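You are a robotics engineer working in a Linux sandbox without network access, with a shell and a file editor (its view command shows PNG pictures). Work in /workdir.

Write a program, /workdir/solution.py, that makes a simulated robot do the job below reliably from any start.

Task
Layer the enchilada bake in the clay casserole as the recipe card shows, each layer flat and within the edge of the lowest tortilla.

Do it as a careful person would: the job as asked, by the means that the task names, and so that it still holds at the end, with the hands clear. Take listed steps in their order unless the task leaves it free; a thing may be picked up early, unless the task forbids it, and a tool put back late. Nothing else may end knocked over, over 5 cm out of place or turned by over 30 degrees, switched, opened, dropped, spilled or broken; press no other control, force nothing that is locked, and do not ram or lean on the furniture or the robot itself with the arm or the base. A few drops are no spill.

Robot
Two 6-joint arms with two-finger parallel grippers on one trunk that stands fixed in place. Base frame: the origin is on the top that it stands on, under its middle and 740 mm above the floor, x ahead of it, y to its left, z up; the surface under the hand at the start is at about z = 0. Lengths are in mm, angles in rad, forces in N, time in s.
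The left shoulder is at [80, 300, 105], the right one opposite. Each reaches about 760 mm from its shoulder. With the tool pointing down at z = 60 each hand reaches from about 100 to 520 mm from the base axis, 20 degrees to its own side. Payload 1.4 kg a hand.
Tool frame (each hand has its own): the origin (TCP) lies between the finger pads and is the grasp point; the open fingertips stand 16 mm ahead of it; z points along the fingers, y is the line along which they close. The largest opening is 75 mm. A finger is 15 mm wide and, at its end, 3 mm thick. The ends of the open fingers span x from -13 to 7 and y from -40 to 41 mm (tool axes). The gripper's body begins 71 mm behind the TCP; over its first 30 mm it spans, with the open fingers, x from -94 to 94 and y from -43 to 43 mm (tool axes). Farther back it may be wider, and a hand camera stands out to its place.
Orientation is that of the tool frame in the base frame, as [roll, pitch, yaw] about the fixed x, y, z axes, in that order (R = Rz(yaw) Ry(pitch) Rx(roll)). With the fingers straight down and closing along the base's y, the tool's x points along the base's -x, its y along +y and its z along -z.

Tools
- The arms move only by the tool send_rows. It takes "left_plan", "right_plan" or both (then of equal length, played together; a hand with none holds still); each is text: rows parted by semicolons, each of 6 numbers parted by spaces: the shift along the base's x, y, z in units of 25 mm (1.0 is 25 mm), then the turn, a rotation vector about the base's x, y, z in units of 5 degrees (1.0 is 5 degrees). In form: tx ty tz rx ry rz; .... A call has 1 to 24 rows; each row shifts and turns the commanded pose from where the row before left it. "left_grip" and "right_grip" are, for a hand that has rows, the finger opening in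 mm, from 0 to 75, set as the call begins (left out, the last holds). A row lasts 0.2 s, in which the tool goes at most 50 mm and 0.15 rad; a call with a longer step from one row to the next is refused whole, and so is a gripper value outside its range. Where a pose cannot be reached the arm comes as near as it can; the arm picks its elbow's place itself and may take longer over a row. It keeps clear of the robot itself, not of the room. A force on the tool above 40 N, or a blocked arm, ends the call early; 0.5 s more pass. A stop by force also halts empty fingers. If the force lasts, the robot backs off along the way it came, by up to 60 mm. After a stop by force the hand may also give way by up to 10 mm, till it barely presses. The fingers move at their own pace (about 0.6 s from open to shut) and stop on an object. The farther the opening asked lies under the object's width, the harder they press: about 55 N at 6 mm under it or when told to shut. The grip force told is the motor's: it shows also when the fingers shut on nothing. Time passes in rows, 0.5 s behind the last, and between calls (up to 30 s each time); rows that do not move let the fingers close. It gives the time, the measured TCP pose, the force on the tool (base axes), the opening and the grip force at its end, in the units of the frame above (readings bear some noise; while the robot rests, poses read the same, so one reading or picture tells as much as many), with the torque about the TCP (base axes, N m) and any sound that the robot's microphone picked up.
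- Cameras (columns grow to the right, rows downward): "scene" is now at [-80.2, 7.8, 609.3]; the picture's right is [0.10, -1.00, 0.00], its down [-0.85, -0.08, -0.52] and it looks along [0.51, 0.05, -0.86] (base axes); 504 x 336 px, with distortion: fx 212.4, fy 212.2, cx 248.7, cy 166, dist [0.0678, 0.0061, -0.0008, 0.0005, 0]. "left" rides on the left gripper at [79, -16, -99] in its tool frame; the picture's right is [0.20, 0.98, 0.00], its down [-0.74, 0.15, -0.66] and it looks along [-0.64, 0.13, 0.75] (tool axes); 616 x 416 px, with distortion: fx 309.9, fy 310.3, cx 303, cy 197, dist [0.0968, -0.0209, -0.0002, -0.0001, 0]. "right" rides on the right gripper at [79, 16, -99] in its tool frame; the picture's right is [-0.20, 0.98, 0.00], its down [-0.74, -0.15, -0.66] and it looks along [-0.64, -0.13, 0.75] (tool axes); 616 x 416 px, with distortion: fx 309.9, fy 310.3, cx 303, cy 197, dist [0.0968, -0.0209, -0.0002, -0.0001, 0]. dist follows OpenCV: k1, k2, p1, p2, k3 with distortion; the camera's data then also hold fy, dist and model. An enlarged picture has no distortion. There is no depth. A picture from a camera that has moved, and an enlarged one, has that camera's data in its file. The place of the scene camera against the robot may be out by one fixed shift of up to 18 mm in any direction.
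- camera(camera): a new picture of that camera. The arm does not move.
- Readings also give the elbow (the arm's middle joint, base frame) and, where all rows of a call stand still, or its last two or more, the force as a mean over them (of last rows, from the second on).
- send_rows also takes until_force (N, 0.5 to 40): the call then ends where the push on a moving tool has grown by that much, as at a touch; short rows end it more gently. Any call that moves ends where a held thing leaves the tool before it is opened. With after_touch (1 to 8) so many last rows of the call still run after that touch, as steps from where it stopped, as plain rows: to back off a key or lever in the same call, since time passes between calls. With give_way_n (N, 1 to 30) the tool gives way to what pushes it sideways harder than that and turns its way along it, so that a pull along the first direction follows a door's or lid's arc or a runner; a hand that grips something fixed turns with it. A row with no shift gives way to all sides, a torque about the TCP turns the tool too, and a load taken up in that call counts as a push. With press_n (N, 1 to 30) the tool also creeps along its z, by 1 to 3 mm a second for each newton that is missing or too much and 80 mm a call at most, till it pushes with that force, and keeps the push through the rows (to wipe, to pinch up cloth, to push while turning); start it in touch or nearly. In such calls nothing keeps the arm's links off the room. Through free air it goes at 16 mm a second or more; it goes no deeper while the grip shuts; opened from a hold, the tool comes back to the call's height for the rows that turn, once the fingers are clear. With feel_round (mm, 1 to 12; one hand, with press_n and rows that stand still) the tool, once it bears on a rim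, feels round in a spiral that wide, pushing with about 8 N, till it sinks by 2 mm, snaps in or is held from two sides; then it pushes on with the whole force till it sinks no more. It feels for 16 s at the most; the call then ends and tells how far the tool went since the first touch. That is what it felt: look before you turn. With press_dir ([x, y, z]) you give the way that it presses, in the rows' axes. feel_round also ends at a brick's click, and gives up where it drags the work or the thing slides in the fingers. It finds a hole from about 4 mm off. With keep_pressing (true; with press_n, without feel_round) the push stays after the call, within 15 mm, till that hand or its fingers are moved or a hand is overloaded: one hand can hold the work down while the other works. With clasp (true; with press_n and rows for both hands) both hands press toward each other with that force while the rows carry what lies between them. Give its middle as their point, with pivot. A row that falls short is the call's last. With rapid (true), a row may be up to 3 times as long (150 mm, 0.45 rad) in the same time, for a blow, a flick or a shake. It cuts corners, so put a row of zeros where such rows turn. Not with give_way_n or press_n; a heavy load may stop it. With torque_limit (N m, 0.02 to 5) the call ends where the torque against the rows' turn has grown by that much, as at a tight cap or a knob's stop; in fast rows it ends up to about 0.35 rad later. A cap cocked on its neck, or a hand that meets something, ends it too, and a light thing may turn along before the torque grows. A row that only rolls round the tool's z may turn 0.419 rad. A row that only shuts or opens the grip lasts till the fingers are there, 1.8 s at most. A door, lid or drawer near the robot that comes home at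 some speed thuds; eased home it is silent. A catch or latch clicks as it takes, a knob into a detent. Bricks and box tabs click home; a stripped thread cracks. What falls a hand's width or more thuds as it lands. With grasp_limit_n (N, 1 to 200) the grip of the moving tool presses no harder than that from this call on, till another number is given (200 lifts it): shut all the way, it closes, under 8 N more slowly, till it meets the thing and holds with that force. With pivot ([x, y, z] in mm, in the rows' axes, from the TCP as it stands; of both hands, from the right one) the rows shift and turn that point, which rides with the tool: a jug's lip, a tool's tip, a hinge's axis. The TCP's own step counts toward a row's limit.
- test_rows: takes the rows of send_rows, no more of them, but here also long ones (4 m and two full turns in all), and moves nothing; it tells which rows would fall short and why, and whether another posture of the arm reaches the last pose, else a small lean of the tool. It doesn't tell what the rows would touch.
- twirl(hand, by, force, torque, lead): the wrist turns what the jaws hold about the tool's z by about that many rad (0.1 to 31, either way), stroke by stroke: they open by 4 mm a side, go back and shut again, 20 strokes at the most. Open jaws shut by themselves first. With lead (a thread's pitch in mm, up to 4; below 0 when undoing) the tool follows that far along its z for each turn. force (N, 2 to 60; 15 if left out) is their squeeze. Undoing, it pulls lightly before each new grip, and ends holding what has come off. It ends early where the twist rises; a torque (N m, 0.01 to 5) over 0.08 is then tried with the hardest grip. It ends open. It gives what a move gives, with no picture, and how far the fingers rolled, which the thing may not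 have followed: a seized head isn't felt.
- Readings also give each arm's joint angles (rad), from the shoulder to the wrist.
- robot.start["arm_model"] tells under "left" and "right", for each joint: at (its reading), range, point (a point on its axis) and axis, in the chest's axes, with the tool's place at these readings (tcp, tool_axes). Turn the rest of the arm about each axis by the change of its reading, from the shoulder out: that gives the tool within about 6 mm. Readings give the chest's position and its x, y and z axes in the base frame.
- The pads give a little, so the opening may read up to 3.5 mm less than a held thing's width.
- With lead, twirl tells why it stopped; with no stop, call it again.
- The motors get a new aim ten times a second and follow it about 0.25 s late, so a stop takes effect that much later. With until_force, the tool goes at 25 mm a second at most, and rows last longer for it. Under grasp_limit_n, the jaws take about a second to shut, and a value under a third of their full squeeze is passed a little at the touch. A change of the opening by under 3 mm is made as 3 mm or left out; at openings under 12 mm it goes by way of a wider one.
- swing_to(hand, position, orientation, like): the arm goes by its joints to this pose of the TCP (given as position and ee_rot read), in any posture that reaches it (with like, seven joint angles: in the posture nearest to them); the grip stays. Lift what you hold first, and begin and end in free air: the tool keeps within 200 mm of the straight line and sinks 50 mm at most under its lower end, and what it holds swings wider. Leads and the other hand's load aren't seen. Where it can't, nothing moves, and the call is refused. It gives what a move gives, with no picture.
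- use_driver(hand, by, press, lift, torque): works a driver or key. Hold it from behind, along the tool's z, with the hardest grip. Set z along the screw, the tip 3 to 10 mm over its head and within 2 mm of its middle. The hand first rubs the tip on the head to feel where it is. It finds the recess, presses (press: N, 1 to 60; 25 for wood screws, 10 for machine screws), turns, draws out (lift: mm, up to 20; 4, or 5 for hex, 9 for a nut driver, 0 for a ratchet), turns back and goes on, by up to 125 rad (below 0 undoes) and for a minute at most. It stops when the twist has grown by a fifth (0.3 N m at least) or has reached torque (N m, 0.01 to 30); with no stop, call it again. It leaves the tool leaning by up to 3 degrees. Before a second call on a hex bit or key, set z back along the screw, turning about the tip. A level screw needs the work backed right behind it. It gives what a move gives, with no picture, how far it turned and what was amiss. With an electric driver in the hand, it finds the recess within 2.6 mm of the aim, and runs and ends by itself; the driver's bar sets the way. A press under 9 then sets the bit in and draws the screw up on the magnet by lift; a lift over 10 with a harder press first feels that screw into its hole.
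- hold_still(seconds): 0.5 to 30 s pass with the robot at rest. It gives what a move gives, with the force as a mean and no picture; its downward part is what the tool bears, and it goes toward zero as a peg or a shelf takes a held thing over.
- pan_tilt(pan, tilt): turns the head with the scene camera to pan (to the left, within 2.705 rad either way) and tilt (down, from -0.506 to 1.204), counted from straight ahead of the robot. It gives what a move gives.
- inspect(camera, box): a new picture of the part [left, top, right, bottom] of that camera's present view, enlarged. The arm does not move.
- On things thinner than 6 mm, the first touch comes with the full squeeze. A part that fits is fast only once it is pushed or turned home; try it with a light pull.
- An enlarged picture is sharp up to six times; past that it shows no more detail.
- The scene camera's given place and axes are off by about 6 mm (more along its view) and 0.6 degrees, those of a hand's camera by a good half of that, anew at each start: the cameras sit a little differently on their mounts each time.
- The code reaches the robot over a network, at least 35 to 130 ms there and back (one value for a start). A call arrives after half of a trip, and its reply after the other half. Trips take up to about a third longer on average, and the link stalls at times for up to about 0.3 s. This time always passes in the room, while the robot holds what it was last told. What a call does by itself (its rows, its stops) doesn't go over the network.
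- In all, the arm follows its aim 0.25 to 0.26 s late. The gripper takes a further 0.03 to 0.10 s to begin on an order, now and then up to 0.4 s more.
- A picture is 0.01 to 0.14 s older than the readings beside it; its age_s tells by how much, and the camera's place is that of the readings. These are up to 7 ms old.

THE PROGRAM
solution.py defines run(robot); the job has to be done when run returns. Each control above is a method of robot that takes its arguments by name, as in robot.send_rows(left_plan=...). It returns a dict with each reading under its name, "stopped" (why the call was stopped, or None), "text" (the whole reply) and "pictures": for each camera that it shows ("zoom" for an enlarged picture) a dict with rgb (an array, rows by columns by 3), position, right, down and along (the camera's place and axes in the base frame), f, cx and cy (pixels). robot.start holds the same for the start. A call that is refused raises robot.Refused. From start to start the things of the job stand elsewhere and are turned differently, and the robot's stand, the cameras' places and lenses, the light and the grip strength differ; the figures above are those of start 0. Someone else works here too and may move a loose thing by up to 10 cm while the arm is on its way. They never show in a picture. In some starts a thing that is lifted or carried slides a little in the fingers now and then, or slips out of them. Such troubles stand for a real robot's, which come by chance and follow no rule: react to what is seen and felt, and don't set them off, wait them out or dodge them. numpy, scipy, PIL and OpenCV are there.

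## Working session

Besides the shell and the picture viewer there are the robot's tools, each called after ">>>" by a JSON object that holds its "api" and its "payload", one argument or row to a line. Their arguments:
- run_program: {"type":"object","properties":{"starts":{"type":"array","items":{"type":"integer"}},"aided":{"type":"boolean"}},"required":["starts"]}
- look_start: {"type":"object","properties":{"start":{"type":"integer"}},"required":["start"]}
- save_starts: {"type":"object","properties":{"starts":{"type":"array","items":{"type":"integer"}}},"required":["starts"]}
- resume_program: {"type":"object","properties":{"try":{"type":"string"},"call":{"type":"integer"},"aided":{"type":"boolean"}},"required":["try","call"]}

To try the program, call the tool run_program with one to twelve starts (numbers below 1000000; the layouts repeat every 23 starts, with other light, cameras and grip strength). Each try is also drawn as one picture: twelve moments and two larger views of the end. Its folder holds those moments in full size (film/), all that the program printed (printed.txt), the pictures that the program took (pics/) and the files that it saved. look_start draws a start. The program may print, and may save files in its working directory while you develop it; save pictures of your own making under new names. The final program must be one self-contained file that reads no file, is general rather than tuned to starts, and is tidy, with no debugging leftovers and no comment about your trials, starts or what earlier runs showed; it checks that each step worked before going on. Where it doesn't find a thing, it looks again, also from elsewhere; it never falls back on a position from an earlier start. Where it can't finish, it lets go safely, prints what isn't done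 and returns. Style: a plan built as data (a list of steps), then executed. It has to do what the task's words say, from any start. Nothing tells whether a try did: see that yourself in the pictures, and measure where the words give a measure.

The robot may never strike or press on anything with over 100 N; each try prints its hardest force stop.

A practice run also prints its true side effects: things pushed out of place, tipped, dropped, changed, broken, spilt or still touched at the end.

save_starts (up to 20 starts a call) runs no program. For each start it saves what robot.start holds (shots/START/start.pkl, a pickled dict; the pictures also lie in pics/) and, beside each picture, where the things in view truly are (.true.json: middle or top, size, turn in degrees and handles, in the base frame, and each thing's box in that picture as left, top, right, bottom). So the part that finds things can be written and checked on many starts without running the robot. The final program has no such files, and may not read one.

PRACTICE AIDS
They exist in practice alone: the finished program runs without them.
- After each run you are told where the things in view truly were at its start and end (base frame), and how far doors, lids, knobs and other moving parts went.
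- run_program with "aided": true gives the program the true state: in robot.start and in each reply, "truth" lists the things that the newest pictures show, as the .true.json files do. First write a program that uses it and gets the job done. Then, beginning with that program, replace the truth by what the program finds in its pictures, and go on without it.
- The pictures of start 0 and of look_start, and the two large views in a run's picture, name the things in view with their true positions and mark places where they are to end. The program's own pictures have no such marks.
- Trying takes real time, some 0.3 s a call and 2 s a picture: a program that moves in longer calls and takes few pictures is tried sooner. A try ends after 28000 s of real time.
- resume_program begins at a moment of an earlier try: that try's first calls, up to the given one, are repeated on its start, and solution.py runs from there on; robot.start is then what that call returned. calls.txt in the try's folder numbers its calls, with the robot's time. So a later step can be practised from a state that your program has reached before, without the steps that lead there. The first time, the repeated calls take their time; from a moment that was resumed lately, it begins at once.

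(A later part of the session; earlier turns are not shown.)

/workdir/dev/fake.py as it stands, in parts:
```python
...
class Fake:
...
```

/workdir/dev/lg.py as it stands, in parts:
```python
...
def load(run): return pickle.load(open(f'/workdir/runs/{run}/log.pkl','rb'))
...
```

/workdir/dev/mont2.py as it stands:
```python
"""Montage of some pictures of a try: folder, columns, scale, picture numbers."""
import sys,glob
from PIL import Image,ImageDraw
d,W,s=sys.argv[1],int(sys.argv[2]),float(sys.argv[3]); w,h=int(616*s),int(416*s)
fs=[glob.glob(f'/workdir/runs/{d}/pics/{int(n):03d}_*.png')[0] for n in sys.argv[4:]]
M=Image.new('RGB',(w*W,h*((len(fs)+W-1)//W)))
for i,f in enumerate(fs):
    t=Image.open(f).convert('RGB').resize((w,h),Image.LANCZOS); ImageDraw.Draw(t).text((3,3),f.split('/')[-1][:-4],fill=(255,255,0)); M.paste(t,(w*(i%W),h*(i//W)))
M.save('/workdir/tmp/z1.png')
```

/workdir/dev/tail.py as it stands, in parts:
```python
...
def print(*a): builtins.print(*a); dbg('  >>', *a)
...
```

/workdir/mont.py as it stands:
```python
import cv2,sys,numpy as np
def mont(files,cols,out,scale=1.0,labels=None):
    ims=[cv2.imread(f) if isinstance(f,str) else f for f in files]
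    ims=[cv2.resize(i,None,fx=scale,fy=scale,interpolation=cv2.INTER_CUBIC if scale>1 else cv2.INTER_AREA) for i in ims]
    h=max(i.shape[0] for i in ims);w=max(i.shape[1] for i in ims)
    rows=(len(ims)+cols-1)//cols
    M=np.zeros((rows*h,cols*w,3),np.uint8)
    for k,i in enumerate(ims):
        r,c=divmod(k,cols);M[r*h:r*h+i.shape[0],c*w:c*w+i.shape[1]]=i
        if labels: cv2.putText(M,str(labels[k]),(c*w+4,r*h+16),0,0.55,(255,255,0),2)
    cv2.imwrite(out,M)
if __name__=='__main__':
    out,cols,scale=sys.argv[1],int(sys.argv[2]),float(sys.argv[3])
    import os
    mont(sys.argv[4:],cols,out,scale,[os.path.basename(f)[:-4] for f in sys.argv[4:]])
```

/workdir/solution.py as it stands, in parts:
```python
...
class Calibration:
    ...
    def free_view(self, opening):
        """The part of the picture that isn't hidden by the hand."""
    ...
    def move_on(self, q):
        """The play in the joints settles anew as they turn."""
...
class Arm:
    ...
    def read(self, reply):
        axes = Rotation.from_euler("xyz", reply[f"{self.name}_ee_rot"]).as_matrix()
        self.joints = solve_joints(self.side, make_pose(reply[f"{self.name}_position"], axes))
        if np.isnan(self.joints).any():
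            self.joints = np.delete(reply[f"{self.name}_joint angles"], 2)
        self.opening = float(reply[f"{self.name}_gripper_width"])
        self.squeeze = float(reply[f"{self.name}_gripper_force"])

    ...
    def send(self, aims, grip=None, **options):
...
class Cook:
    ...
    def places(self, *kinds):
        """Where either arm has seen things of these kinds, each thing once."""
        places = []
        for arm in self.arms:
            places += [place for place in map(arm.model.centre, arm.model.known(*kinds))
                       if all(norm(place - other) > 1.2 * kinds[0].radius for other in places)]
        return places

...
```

```bash
cd /workdir; sed -n '150,215p' runs/027_start69/calls.txt | tr '\n' ';'; echo; ls runs/027_start69/pics | grep png | sed -n '30,60p' | tr '\n' ' '; cat runs/027_start69/pics/000_right.json | head -c 600
```

```text
150 240.5 s send_rows;151 240.6 s camera;152 242.0 s send_rows;153 243.8 s send_rows;154 246.0 s send_rows;155 247.3 s send_rows;156 250.8 s send_rows;157 251.6 s send_rows;158 251.6 s camera;159 253.8 s send_rows;160 255.0 s send_rows;161 256.5 s send_rows;162 262.1 s send_rows;163 263.1 s send_rows;164 263.8 s send_rows;165 263.9 s camera;166 267.8 s send_rows;167 268.5 s send_rows;168 268.6 s camera;169 270.0 s send_rows;170 271.6 s send_rows;171 273.9 s send_rows;172 275.8 s send_rows;173 277.5 s send_rows;174 281.8 s send_rows;175 282.5 s send_rows;176 282.6 s camera;177 285.1 s send_rows;178 285.9 s send_rows;179 285.9 s camera;180 288.7 s send_rows;181 289.6 s send_rows;182 289.6 s camera;183 291.4 s send_rows;184 292.1 s send_rows;185 292.2 s camera;186 294.0 s send_rows;187 294.7 s send_rows;188 294.8 s camera;189 296.5 s send_rows;190 297.2 s send_rows;191 297.3 s camera;192 301.7 s send_rows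;193 302.4 s send_rows;194 302.5 s camera;195 305.6 s send_rows;196 306.4 s send_rows;197 306.5 s camera;198 309.8 s send_rows;199 310.5 s send_rows;200 310.6 s camera;201 313.9 s send_rows;202 314.6 s send_rows;203 314.7 s camera;204 321.6 s send_rows;205 322.4 s send_rows;206 322.4 s camera;207 324.7 s send_rows;208 327.1 s send_rows;209 327.8 s send_rows;210 327.9 s camera;211 333.9 s send_rows;212 334.6 s send_rows;213 334.7 s camera;214 337.2 s send_rows;215 338.0 s send_rows;
122_right.png 127_right.png 134_right.png 141_right.png 144_right.png 151_right.png 154_right.png 158_right.png 161_right.png 169_right.png 176_right.png 179_right.png 187_right.png 194_right.png 198_right.png 207_right.png 210_right.png 213_right.png 216_right.png 219_right.png 222_right.png 226_right.png 229_right.png 232_right.png 235_right.png 239_right.png 243_right.png 246_right.png 249_right.png 253_right.png 257_right.png {"position": [321.8, -280.3, 219.4], "right": [0.2044, 0.9789, 0.0009], "down": [0.76, -0.1594, 0.63], "along": [0.6169, -0.128, -0.7766], "f": 309.9, "cx": 303.0, "cy": 197.0, "fy": 310.3, "dist": [0.0968, -0.0209, -0.0002, -0.0001, 0], "model": "radial", "age_s": 0.101}
```

```bash
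cd /workdir; python3 - <<'EOF'
import glob,os
d='runs/027_start69'
cams=[l.split() for l in open(d+'/calls.txt') if 'camera' in l]
pics=sorted(int(os.path.basename(f)[:3]) for f in glob.glob(d+'/pics/*.png') if not os.path.basename(f).startswith('000'))
print(len(cams),len(pics))
print([(c[0],c[1],p) for c,p in zip(cams,pics) if 200<float(c[1])<340])
EOF
```

```text
162 162
[('129', '204.4', 154), ('132', '210.5', 158), ('135', '214.9', 161), ('142', '226.4', 169), ('148', '236.3', 176), ('151', '240.6', 179), ('158', '251.6', 187), ('165', '263.9', 194), ('168', '268.6', 198), ('176', '282.6', 207), ('179', '285.9', 210), ('182', '289.6', 213), ('185', '292.2', 216), ('188', '294.8', 219), ('191', '297.3', 222), ('194', '302.5', 226), ('197', '306.5', 229), ('200', '310.6', 232), ('203', '314.7', 235), ('206', '322.4', 239), ('210', '327.9', 243), ('213', '334.7', 246), ('216', '338.0', 249)]
```

```bash
cd /workdir; python3 dev/mont2.py 027_start69 3 0.7 194 198 207 210 213 226
```

```text
(no output)
```

View /workdir/tmp/z1.png

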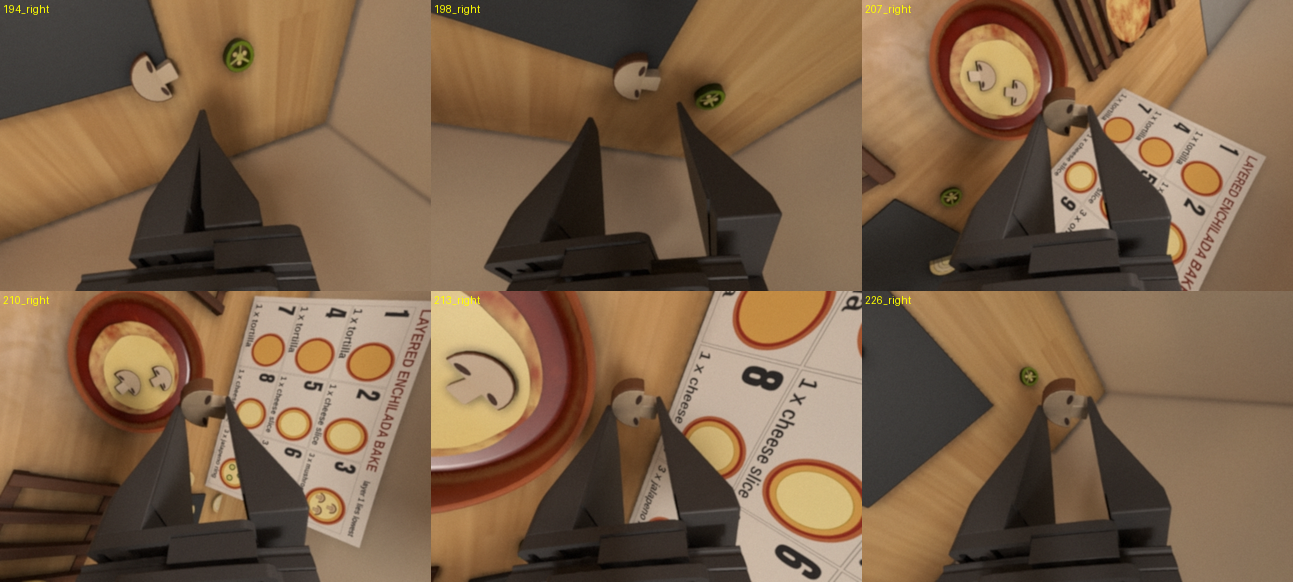

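```bash
cd /workdir; cat > dev/cams.py <<'EOF'
import glob,os,sys
d='/workdir/runs/'+sys.argv[1]
cams=[l.split() for l in open(d+'/calls.txt') if 'camera' in l]
pics=sorted(int(os.path.basename(f)[:3]) for f in glob.glob(d+'/pics/*.png') if not os.path.basename(f).startswith('000'))
print(' '.join(f'{c[0]}@{c[1]}:{p}' for c,p in zip(cams,pics) if float(sys.argv[2])<float(c[1])<float(sys.argv[3])))
EOF
python3 dev/cams.py 027_start77 470 700
```

```text
298@470.2:338 302@477.8:342 305@485.7:345 310@495.9:351 313@503.8:354 323@521.2:365 326@524.7:368 329@528.5:371 332@531.2:374 335@534.2:377 338@537.0:380 341@541.1:383 347@556.3:390 352@567.2:395 355@571.5:398 358@575.9:401 361@580.6:405 366@593.3:410 372@608.0:416 376@619.6:421 379@628.3:424 383@634.5:428
```

```bash
cd /workdir; python3 dev/mont2.py 027_start77 4 0.56 338 342 345 351 354 365 380 383 390 395 398 401 405 410 421 428
```

```text
(no output)
```

View /workdir/tmp/z1.png

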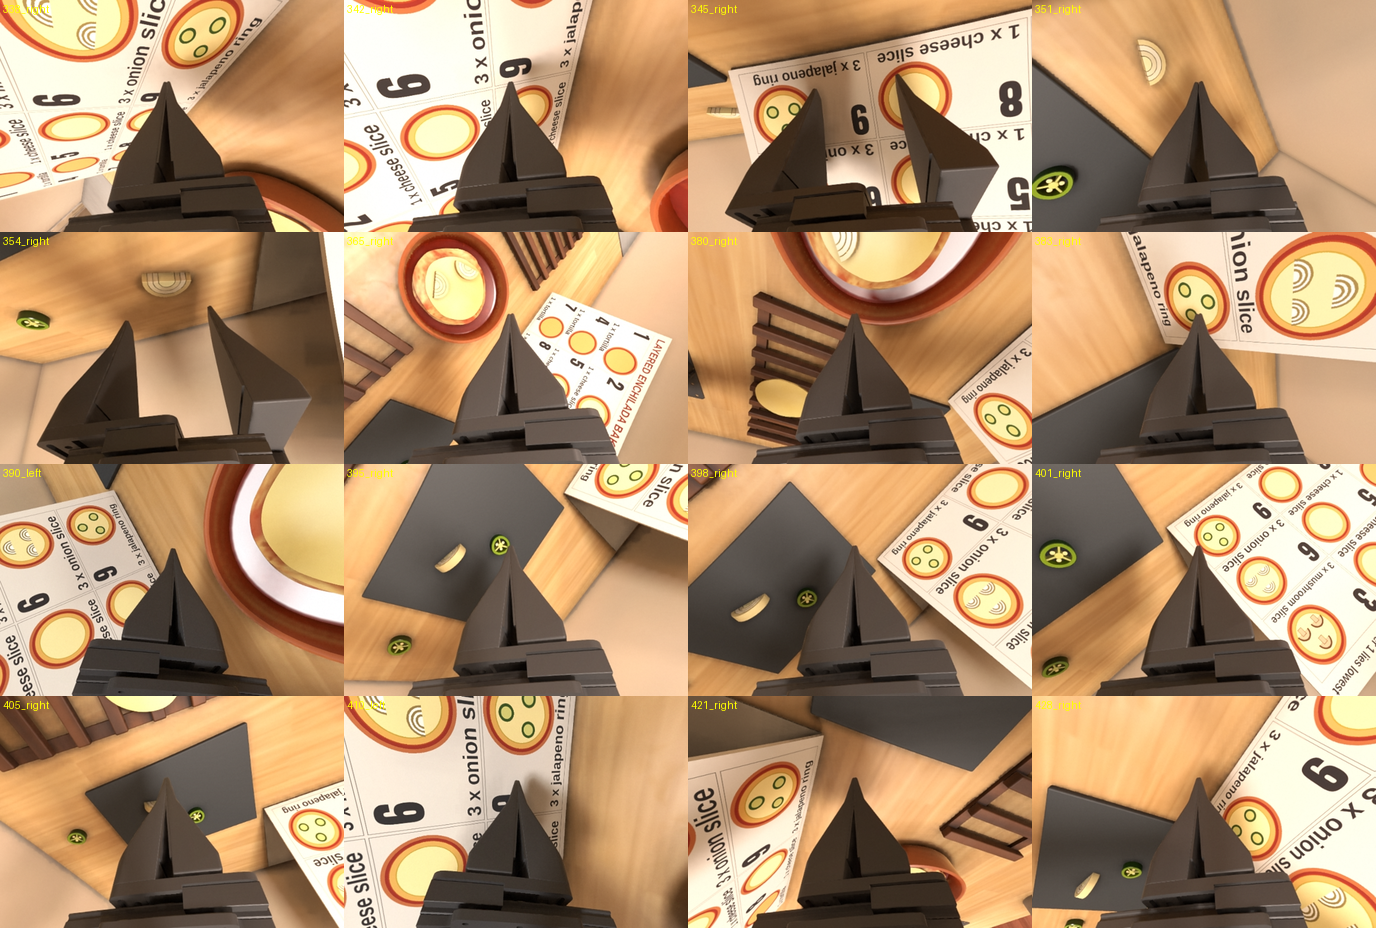

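>>> {"api": "save_starts", "payload": {
  "starts": [77]
}}

```text
shots/77: start.pkl, pics/000_scene.true.json, pics/000_right.true.json, pics/000_left.true.json
```

```bash
cd /workdir; cat dev/fake.py; cat dev/rp.py
```

```text
"""Kinematic stand-in for the robot, for catching errors in planning code."""
import pickle,sys,json,glob,os,numpy as np
from scipy.spatial.transform import Rotation
class Fake:
    class Refused(Exception): pass
    def __init__(s,n):
        s.start=pickle.load(open(f'/workdir/shots/{n}/start.pkl','rb')); T=[]
        for f in glob.glob(f'/workdir/shots/{n}/pics/*.true.json'):
            for t in json.load(open(f))['things']:
                if not any(o['name']==t['name'] and o['centre']==t['centre'] for o in T): T.append(t)
        s.start['truth']=T; s.r={k:v for k,v in s.start.items() if k!='pictures'}; s.r['text']=''; s.r['stopped']=None
    def send_rows(s,**a):
        for h in ('left','right'):
            if h+'_plan' not in a: continue
            p=np.array(s.r[h+'_position'],float);R=Rotation.from_euler('xyz',s.r[h+'_ee_rot'])
            for row in a[h+'_plan'].split(';'):
                v=np.array(row.split(),float); p=p+v[:3]*25; R=Rotation.from_rotvec(v[3:]*5,degrees=True)*R; s.r['time']+=.2
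            s.r[h+'_position']=p; s.r[h+'_ee_rot']=R.as_euler('xyz'); s.r['time']+=.6
            s.r[h+"_gripper_force"]=5
            if h+"_grip" in a: s.r[h+"_gripper_width"]=a[h+"_grip"] or ("grasp_limit_n" in a)*(25 if a.get("grasp_limit_n",200)<50 else 2)
        return dict(s.r)
    def camera(s,camera): return dict(stopped=None,text='',pictures={camera:dict(s.start['pictures'][camera],rgb=np.full((416,616,3),128,np.uint8))},truth=s.start['truth'])
    def inspect(s,camera,box): return s.camera('left')
"""Replay helper: Run(name) gives snaps with shots and models."""
import pickle, glob, os, sys, json, numpy as np, cv2
os.environ['OMP_NUM_THREADS']='1'
sys.path.insert(0,'/workdir')
exec(''.join(open(f).read() for f in sorted(glob.glob('/workdir/src/p*.py'))))
from mont import mont
np.set_printoptions(precision=1, suppress=True, linewidth=170)
KINDS={k.name:k for k in (DISH,*SHEETS,*TOPPINGS)}
def rgb(f): return cv2.imread(f)[...,::-1].copy()
class Run:
    def __init__(s,name):
        s.dir=f'/workdir/runs/{name}'; s.name=name
        s.st,s.calls=pickle.load(open(s.dir+'/log.pkl','rb')); s.snaps=pickle.load(open(s.dir+'/snaps.pkl','rb'))
        files=[f for f in sorted(glob.glob(s.dir+'/pics/*.png'),key=lambda f:int(os.path.basename(f).split('_')[0])) if not os.path.basename(f).startswith('000')]
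        cams=[i for i,c in enumerate(s.calls) if c[3].get('pictures')]
        s.file=dict(zip(cams,files))
        for c in s.st['pictures']: s.st['pictures'][c]['rgb']=rgb(f'{s.dir}/pics/000_{c}.png')
        class R: start=s.st
        s.R=R
    def arms(s,k,before=False):
        """both arms as at snap k (state right after the look, before any fitting)"""
        arms={n:Arm(s.R,n) for n in SIDES}
        for n,a in arms.items():
            sn=[x for x in s.snaps[:k+1] if x['h']==n]
            if not sn: continue
            x=sn[-1]; m=a.model
            m.state=x['state'].copy(); m.covariance=x['cov'].astype(float); m.last=x['q']
            m.covariance=(m.covariance+m.covariance.T)/2+np.diag(np.diag(m.covariance))*1e-5
            m.landmarks=[Landmark(KINDS[nm],ix.copy(),y,su,Lie(**li[0]) if li and li[0] else Lie()) for nm,ix,y,su,*li in x['marks']]
            a.joints=a.aim=x['q']; a.opening=x['w']
        return arms
    def get(s,k):
        x=s.snaps[k]; arms=s.arms(k); a=arms[x['h']]
        room=Room(list(arms.values())); room.dish,room.card,room.back_wall,room.right_wall,room.racks=x['room']
        shot=Shot(rgb(s.file[x['i']]),x['q'],a.model.free_view(x['w']))
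        return a,room,shot,x
    def truth(s,k): return s.calls[s.snaps[k]['i']][3].get('truth') or []
    def img(s,k): return cv2.imread(s.file[s.snaps[k]['i']])
    def list(s,f=lambda x:True):
        for k,x in enumerate(s.snaps):
            if f(x): print(k,x['i']+1,x['h'][0],x['step'][:28],'/'.join(x['fn'][:2]),round(x['w']))
```

```bash
cd /workdir; cat > dev/again.py <<'EOF'
"""Offline replay of a try without log: exec this, then again('027_start77', slips={picnumber}) ; the try's own solution.py is used unless src=True."""
import sys,os,glob,pickle,json,cv2,numpy as np
sys.path.insert(0,'/workdir/dev')
from fake import Fake
def again(name,slip_before=(),until=10**9,src=False,each=None):
    d='/workdir/runs/'+name; G={'__name__':'sol'}
    import types; mod=types.ModuleType('sol'); sys.modules['sol']=mod; G=mod.__dict__
    exec(''.join(open(f).read() for f in sorted(glob.glob('/workdir/src/p*.py'))) if src else open(d+'/solution.py').read(),G)
    files=[f for f in sorted(glob.glob(d+'/pics/*.png'),key=lambda f:int(os.path.basename(f).split('_')[0])) if not os.path.basename(f).startswith('000')]
    num=lambda f:int(os.path.basename(f).split('_')[0])
    S=dict(G=G,log=[],files=files); slips=set(slip_before)
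    def look(arm):
        f=files[0]
        if num(f)>until: raise KeyboardInterrupt
        assert arm.name in os.path.basename(f),(f,arm.name)
        files.pop(0); p=json.load(open(f[:-3]+'json'))
        cam=G['make_pose'](p['position'],G['Rotation'].from_matrix(np.array([p['right'],p['down'],p['along']]).T).as_matrix())
        q=G['solve_joints'](arm.side,cam@np.linalg.inv(arm.model.mount)); dq=abs(q-arm.joints).max()
        arm.send([q]); arm.joints=q; arm.model.move_on(q)
        shot=G['Shot'](cv2.imread(f)[...,::-1].copy(),q,arm.model.free_view(arm.opening)); shot.n=num(f); shot.dq=dq
        arm.shots=arm.shots[-29:]+[shot]
        if each: each(S,arm,shot)
        return shot
    G['Arm'].look=look
    C=G['Cook']; init=C.__init__
    def i2(c,r): init(c,r); S['cook']=c
    C.__init__=i2; chk=C.check_hold
    def check(c):
        if num(files[0]) in slips: slips.discard(num(files[0])); raise G['Slipped']('replayed slip')
        chk(c)
    C.check_hold=check
    try: G['run'](Fake(int(name.split('start')[1])))
    except KeyboardInterrupt: pass
    return S
EOF
cat > /tmp/a1.py <<'EOF'
exec(open('/workdir/dev/again.py').read())
np.set_printoptions(precision=0,suppress=True,linewidth=170)
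def each(S,arm,shot):
    c=S['cook']; G=S['G']; r=c.room
    card=None if r.card is None else (r.card[:2,3],round(np.degrees(G['bearing'](r.card[:3,0])),1))
    s=(str(card),str([p.round().tolist() for p in c.places(G['ONION'])]))
    if s!=S.get('last') or shot.dq>.1: print(shot.n,arm.name,round(shot.dq,2),*s)
    S['last']=s
S=again('027_start77',slip_before={365},until=440,each=each)
EOF
OMP_NUM_THREADS=1 python3 /tmp/a1.py 2>&1 | tail -60
```

```text
3 left 0.01 None []
72 left 0.01 (array([550.,  24.]), np.float64(0.0)) []
76 left 0.2 (array([550.,  24.]), np.float64(0.0)) []
108 left 0.88 (array([550.,  24.]), np.float64(0.0)) []
150 right 0.01 (array([550.,  24.]), np.float64(0.0)) [[628.0, -272.0, 10.0], [559.0, -306.0, 16.0], [422.0, -194.0, 14.0]]
154 right 0.01 (array([550.,  24.]), np.float64(0.0)) [[630.0, -270.0, 10.0], [561.0, -303.0, 15.0], [423.0, -192.0, 14.0], [551.0, -121.0, 10.0]]
157 right 0.02 (array([550.,  24.]), np.float64(0.0)) [[631.0, -270.0, 10.0], [561.0, -304.0, 15.0], [423.0, -193.0, 14.0], [552.0, -121.0, 10.0], [415.0, -417.0, 18.0]]
161 right 0.01 (array([548.,  26.]), np.float64(-0.5)) [[631.0, -271.0, 10.0], [561.0, -304.0, 15.0], [423.0, -193.0, 14.0], [552.0, -121.0, 10.0], [415.0, -417.0, 18.0]]
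171 right 0.75 (array([548.,  26.]), np.float64(-0.5)) [[631.0, -271.0, 10.0], [561.0, -305.0, 15.0], [423.0, -193.0, 14.0], [552.0, -121.0, 10.0], [415.0, -417.0, 18.0]]
177 right 2.86 (array([548.,  26.]), np.float64(-0.5)) [[631.0, -271.0, 10.0], [561.0, -305.0, 15.0], [423.0, -193.0, 14.0], [552.0, -121.0, 10.0], [415.0, -417.0, 18.0]]
181 right 0.02 (array([548.,  26.]), np.float64(-0.5)) [[630.0, -271.0, 10.0], [561.0, -305.0, 15.0], [423.0, -193.0, 14.0], [552.0, -121.0, 10.0], [415.0, -418.0, 18.0]]
184 right 0.01 (array([548.,  26.]), np.float64(-0.5)) [[632.0, -269.0, 10.0], [561.0, -304.0, 15.0], [423.0, -192.0, 14.0], [552.0, -121.0, 10.0], [415.0, -418.0, 18.0]]
187 right 0.01 (array([548.,  26.]), np.float64(-0.5)) [[632.0, -269.0, 10.0], [561.0, -304.0, 15.0], [423.0, -192.0, 14.0], [552.0, -121.0, 10.0], [415.0, -418.0, 18.0], [549.0, -54.0, 18.0]]
191 right 0.01 (array([546.,  24.]), np.float64(-1.4)) [[632.0, -269.0, 10.0], [561.0, -304.0, 15.0], [552.0, -121.0, 10.0], [415.0, -418.0, 18.0], [548.0, -55.0, 18.0]]
201 right 0.21 (array([546.,  24.]), np.float64(-1.4)) [[632.0, -269.0, 10.0], [561.0, -305.0, 15.0], [552.0, -121.0, 10.0], [415.0, -418.0, 18.0], [548.0, -55.0, 18.0]]
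207 right 1.47 (array([546.,  24.]), np.float64(-1.4)) [[632.0, -269.0, 10.0], [561.0, -304.0, 15.0], [552.0, -121.0, 10.0], [415.0, -418.0, 18.0], [548.0, -55.0, 18.0]]
210 right 0.01 (array([546.,  26.]), np.float64(-0.5)) [[632.0, -269.0, 10.0], [561.0, -304.0, 15.0], [552.0, -121.0, 10.0], [415.0, -418.0, 18.0], [548.0, -55.0, 18.0]]
225 right 0.02 (array([546.,  26.]), np.float64(-0.5)) [[632.0, -269.0, 10.0], [561.0, -304.0, 15.0], [551.0, -121.0, 10.0], [415.0, -418.0, 18.0], [548.0, -55.0, 18.0]]
228 right 0.02 (array([546.,  26.]), np.float64(-0.5)) [[633.0, -269.0, 10.0], [561.0, -304.0, 15.0], [551.0, -121.0, 10.0], [415.0, -418.0, 18.0], [548.0, -54.0, 18.0]]
232 left 0.01 (array([546.,  26.]), np.float64(-0.5)) [[632.0, -268.0, 10.0], [561.0, -304.0, 15.0], [551.0, -121.0, 10.0], [415.0, -418.0, 18.0], [548.0, -54.0, 18.0]]
263 left 0.9 (array([546.,  26.]), np.float64(-0.5)) [[632.0, -268.0, 10.0], [561.0, -304.0, 15.0], [551.0, -121.0, 10.0], [415.0, -418.0, 18.0], [548.0, -54.0, 18.0]]
270 right 0.01 (array([546.,  26.]), np.float64(-0.5)) [[633.0, -269.0, 10.0], [561.0, -304.0, 15.0], [551.0, -121.0, 10.0], [415.0, -418.0, 18.0], [548.0, -54.0, 18.0]]
307 right 0.01 (array([548.,  28.]), np.float64(-0.5)) [[632.0, -269.0, 10.0], [561.0, -304.0, 15.0], [551.0, -121.0, 10.0], [415.0, -418.0, 18.0], [548.0, -54.0, 18.0]]
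314 right 0.01 (array([548.,  28.]), np.float64(-0.5)) [[633.0, -269.0, 10.0], [561.0, -304.0, 15.0], [551.0, -121.0, 10.0], [548.0, -54.0, 18.0]]
324 right 0.01 (array([546.,  28.]), np.float64(-0.5)) [[632.0, -268.0, 10.0], [563.0, -304.0, 15.0], [552.0, -120.0, 10.0], [548.0, -54.0, 18.0]]
331 right 0.01 (array([546.,  28.]), np.float64(-0.5)) [[633.0, -268.0, 10.0], [552.0, -120.0, 10.0], [548.0, -54.0, 18.0]]
338 right 0.56 (array([546.,  28.]), np.float64(-0.5)) [[633.0, -268.0, 10.0], [552.0, -120.0, 10.0], [548.0, -54.0, 18.0]]
layer 6, onion slice 3 of 3: there is no room to take the onion slice
342 right 0.75 (array([548.,  28.]), np.float64(-0.5)) [[633.0, -268.0, 10.0], [552.0, -120.0, 10.0], [548.0, -54.0, 18.0]]
layer 6, onion slice 3 of 3: there is no room to take the onion slice
345 right 1.29 (array([546.,  28.]), np.float64(-0.9)) [[633.0, -268.0, 10.0], [552.0, -120.0, 10.0], [548.0, -54.0, 18.0]]
351 right 1.55 (array([548.,  28.]), np.float64(-0.9)) [[633.0, -267.0, 9.0], [552.0, -120.0, 10.0], [549.0, -54.0, 18.0]]
354 right 0.86 (array([548.,  28.]), np.float64(-0.9)) [[552.0, -120.0, 10.0], [549.0, -54.0, 18.0]]
layer 6, onion slice 3 of 3: replayed slip
365 right 0.34 (array([548.,  28.]), np.float64(-0.9)) [[552.0, -120.0, 10.0], [549.0, -54.0, 18.0]]
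368 right 0.01 (array([548.,  28.]), np.float64(-0.9)) [[552.0, -120.0, 10.0], [548.0, -54.0, 18.0]]
374 right 0.0 (array([548.,  28.]), np.float64(-0.9)) [[552.0, -120.0, 10.0], [549.0, -54.0, 18.0]]
377 right 0.2 (array([548.,  28.]), np.float64(-0.9)) [[552.0, -120.0, 10.0], [549.0, -54.0, 18.0]]
Traceback (most recent call last):
  File "/tmp/a1.py", line 9, in <module>
    S=again('027_start77',slip_before={365},until=440,each=each)
  File "<string>", line 32, in again
  File "<string>", line 1989, in run
  File "<string>", line 1941, in attempt
  File "<string>", line 1905, in add_piece
  File "<string>", line 1822, in take_topping
  File "<string>", line 1602, in view
  File "<string>", line 15, in look
AssertionError: ('/workdir/runs/027_start77/pics/383_right.png', 'left')
```

```bash
cd /workdir; for r in 019 020 021 022 023 024 025 026 027; do echo "$r: $(ls -d runs/${r}_start* 2>/dev/null | wc -l) starts"; grep -H -E "left the tool|slipped" runs/${r}_start*/printed.txt 2>/dev/null | sed 's/runs\///; s/\/printed.txt//; s/the held thing.*//' ; done; ls dev
```

```text
019: 5 starts
020: 12 starts
020_start15:layer 3, mushroom slice 1 of 3: stopped in row 14 (right hand): 
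020_start25:layer 6, onion slice 1 of 3: stopped in row 3 (right hand): 
020_start31:layer 6, onion slice 3 of 3: stopped in row 4 (right hand): 
021: 8 starts
022: 4 starts
022_start13:layer 3, mushroom slice 1 of 3: stopped in row 2 (right hand): 
023: 8 starts
023_start22:layer 8, cheese slice 1 of 1: the cheese slice has slipped from the fingers
024: 12 starts
024_start46:layer 3, mushroom slice 2 of 3: stopped in row 1 (right hand): 
024_start48:layer 6, onion slice 1 of 3: stopped in row 4 (right hand): 
024_start53:layer 6, onion slice 2 of 3: stopped in row 4 (right hand): 
024_start57:layer 6, onion slice 2 of 3: stopped in row 24 (right hand): 
024_start68:layer 3, mushroom slice 2 of 3: stopped in row 5 (right hand): 
025: 1 starts
026: 10 starts
026_start12:check layer 9: the jalapeno ring has slipped from the fingers
026_start5:check layer 9: the jalapeno ring has slipped from the fingers
026_start5:check layer 9: stopped in row 4 (left hand): 
026_start5:check layer 9: the jalapeno ring has slipped from the fingers
027: 12 starts
027_start69:layer 3, mushroom slice 3 of 3: stopped in row 5 (right hand): 
027_start77:layer 6, onion slice 3 of 3: stopped in row 11 (right hand): 
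again.py
aid.py
aims.py
bite.py
cal_all.py
calls.py
cam0.py
cams.py
checks.py
drift.py
drops.py
dry.py
ds.py
errs.py
exp_ab.py
exp_c.py
exp_d.py
exp_e.py
exp_f.py
exp_settle.py
fake.py
hang.py
indish.py
lastpics.py
lay1.py
layouts.py
lean.py
lg.py
lib0.py
log.py
mid.py
mont2.py
pin.py
rot.py
rp.py
sheets.py
squeeze.py
stages.py
sub.py
tail.py
tds.py
weak.py
zooms.py
```

```bash
cd /workdir; cat mont.py; cat dev/lastpics.py
```

```text
import cv2,sys,numpy as np
def mont(files,cols,out,scale=1.0,labels=None):
    ims=[cv2.imread(f) if isinstance(f,str) else f for f in files]
    ims=[cv2.resize(i,None,fx=scale,fy=scale,interpolation=cv2.INTER_CUBIC if scale>1 else cv2.INTER_AREA) for i in ims]
    h=max(i.shape[0] for i in ims);w=max(i.shape[1] for i in ims)
    rows=(len(ims)+cols-1)//cols
    M=np.zeros((rows*h,cols*w,3),np.uint8)
    for k,i in enumerate(ims):
        r,c=divmod(k,cols);M[r*h:r*h+i.shape[0],c*w:c*w+i.shape[1]]=i
        if labels: cv2.putText(M,str(labels[k]),(c*w+4,r*h+16),0,0.55,(255,255,0),2)
    cv2.imwrite(out,M)
if __name__=='__main__':
    out,cols,scale=sys.argv[1],int(sys.argv[2]),float(sys.argv[3])
    import os
    mont(sys.argv[4:],cols,out,scale,[os.path.basename(f)[:-4] for f in sys.argv[4:]])
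"""Montage of the last picture of each try of a run, cropped to the dish."""
import sys,glob,numpy as np,cv2
from PIL import Image,ImageDraw
tiles=[]
for d in sorted(glob.glob(f'/workdir/runs/{sys.argv[1]}_start*')):
    f=sorted(glob.glob(d+'/pics/*.png'),key=lambda p:int(p.split('/')[-1].split('_')[0]))[-1]
    im=Image.open(f).convert('RGB'); a=np.asarray(im).astype(float)
    red=((a[...,0]>2.0*a[...,1])&(a[...,0]>70)).astype(np.float32)
    b=cv2.GaussianBlur(red,(0,0),60); y,x=np.unravel_index(b.argmax(),b.shape)
    ys,xs=np.nonzero(red*(np.hypot(*np.meshgrid(np.arange(616)-x,np.arange(416)-y))<220)); 
    if len(xs): x,y=(np.percentile(xs,2)+np.percentile(xs,98))/2,(np.percentile(ys,2)+np.percentile(ys,98))/2
    t=im.crop((int(x-150),int(y-140),int(x+150),int(y+140))); ImageDraw.Draw(t).text((3,3),d.split('_')[-1],fill=(255,255,255)); tiles.append(t)
W=4; M=Image.new('RGB',(300*W,280*((len(tiles)+W-1)//W)))
for i,t in enumerate(tiles): M.paste(t,(300*(i%W),280*(i//W)))
M.save('/workdir/tmp/z1.png')
```

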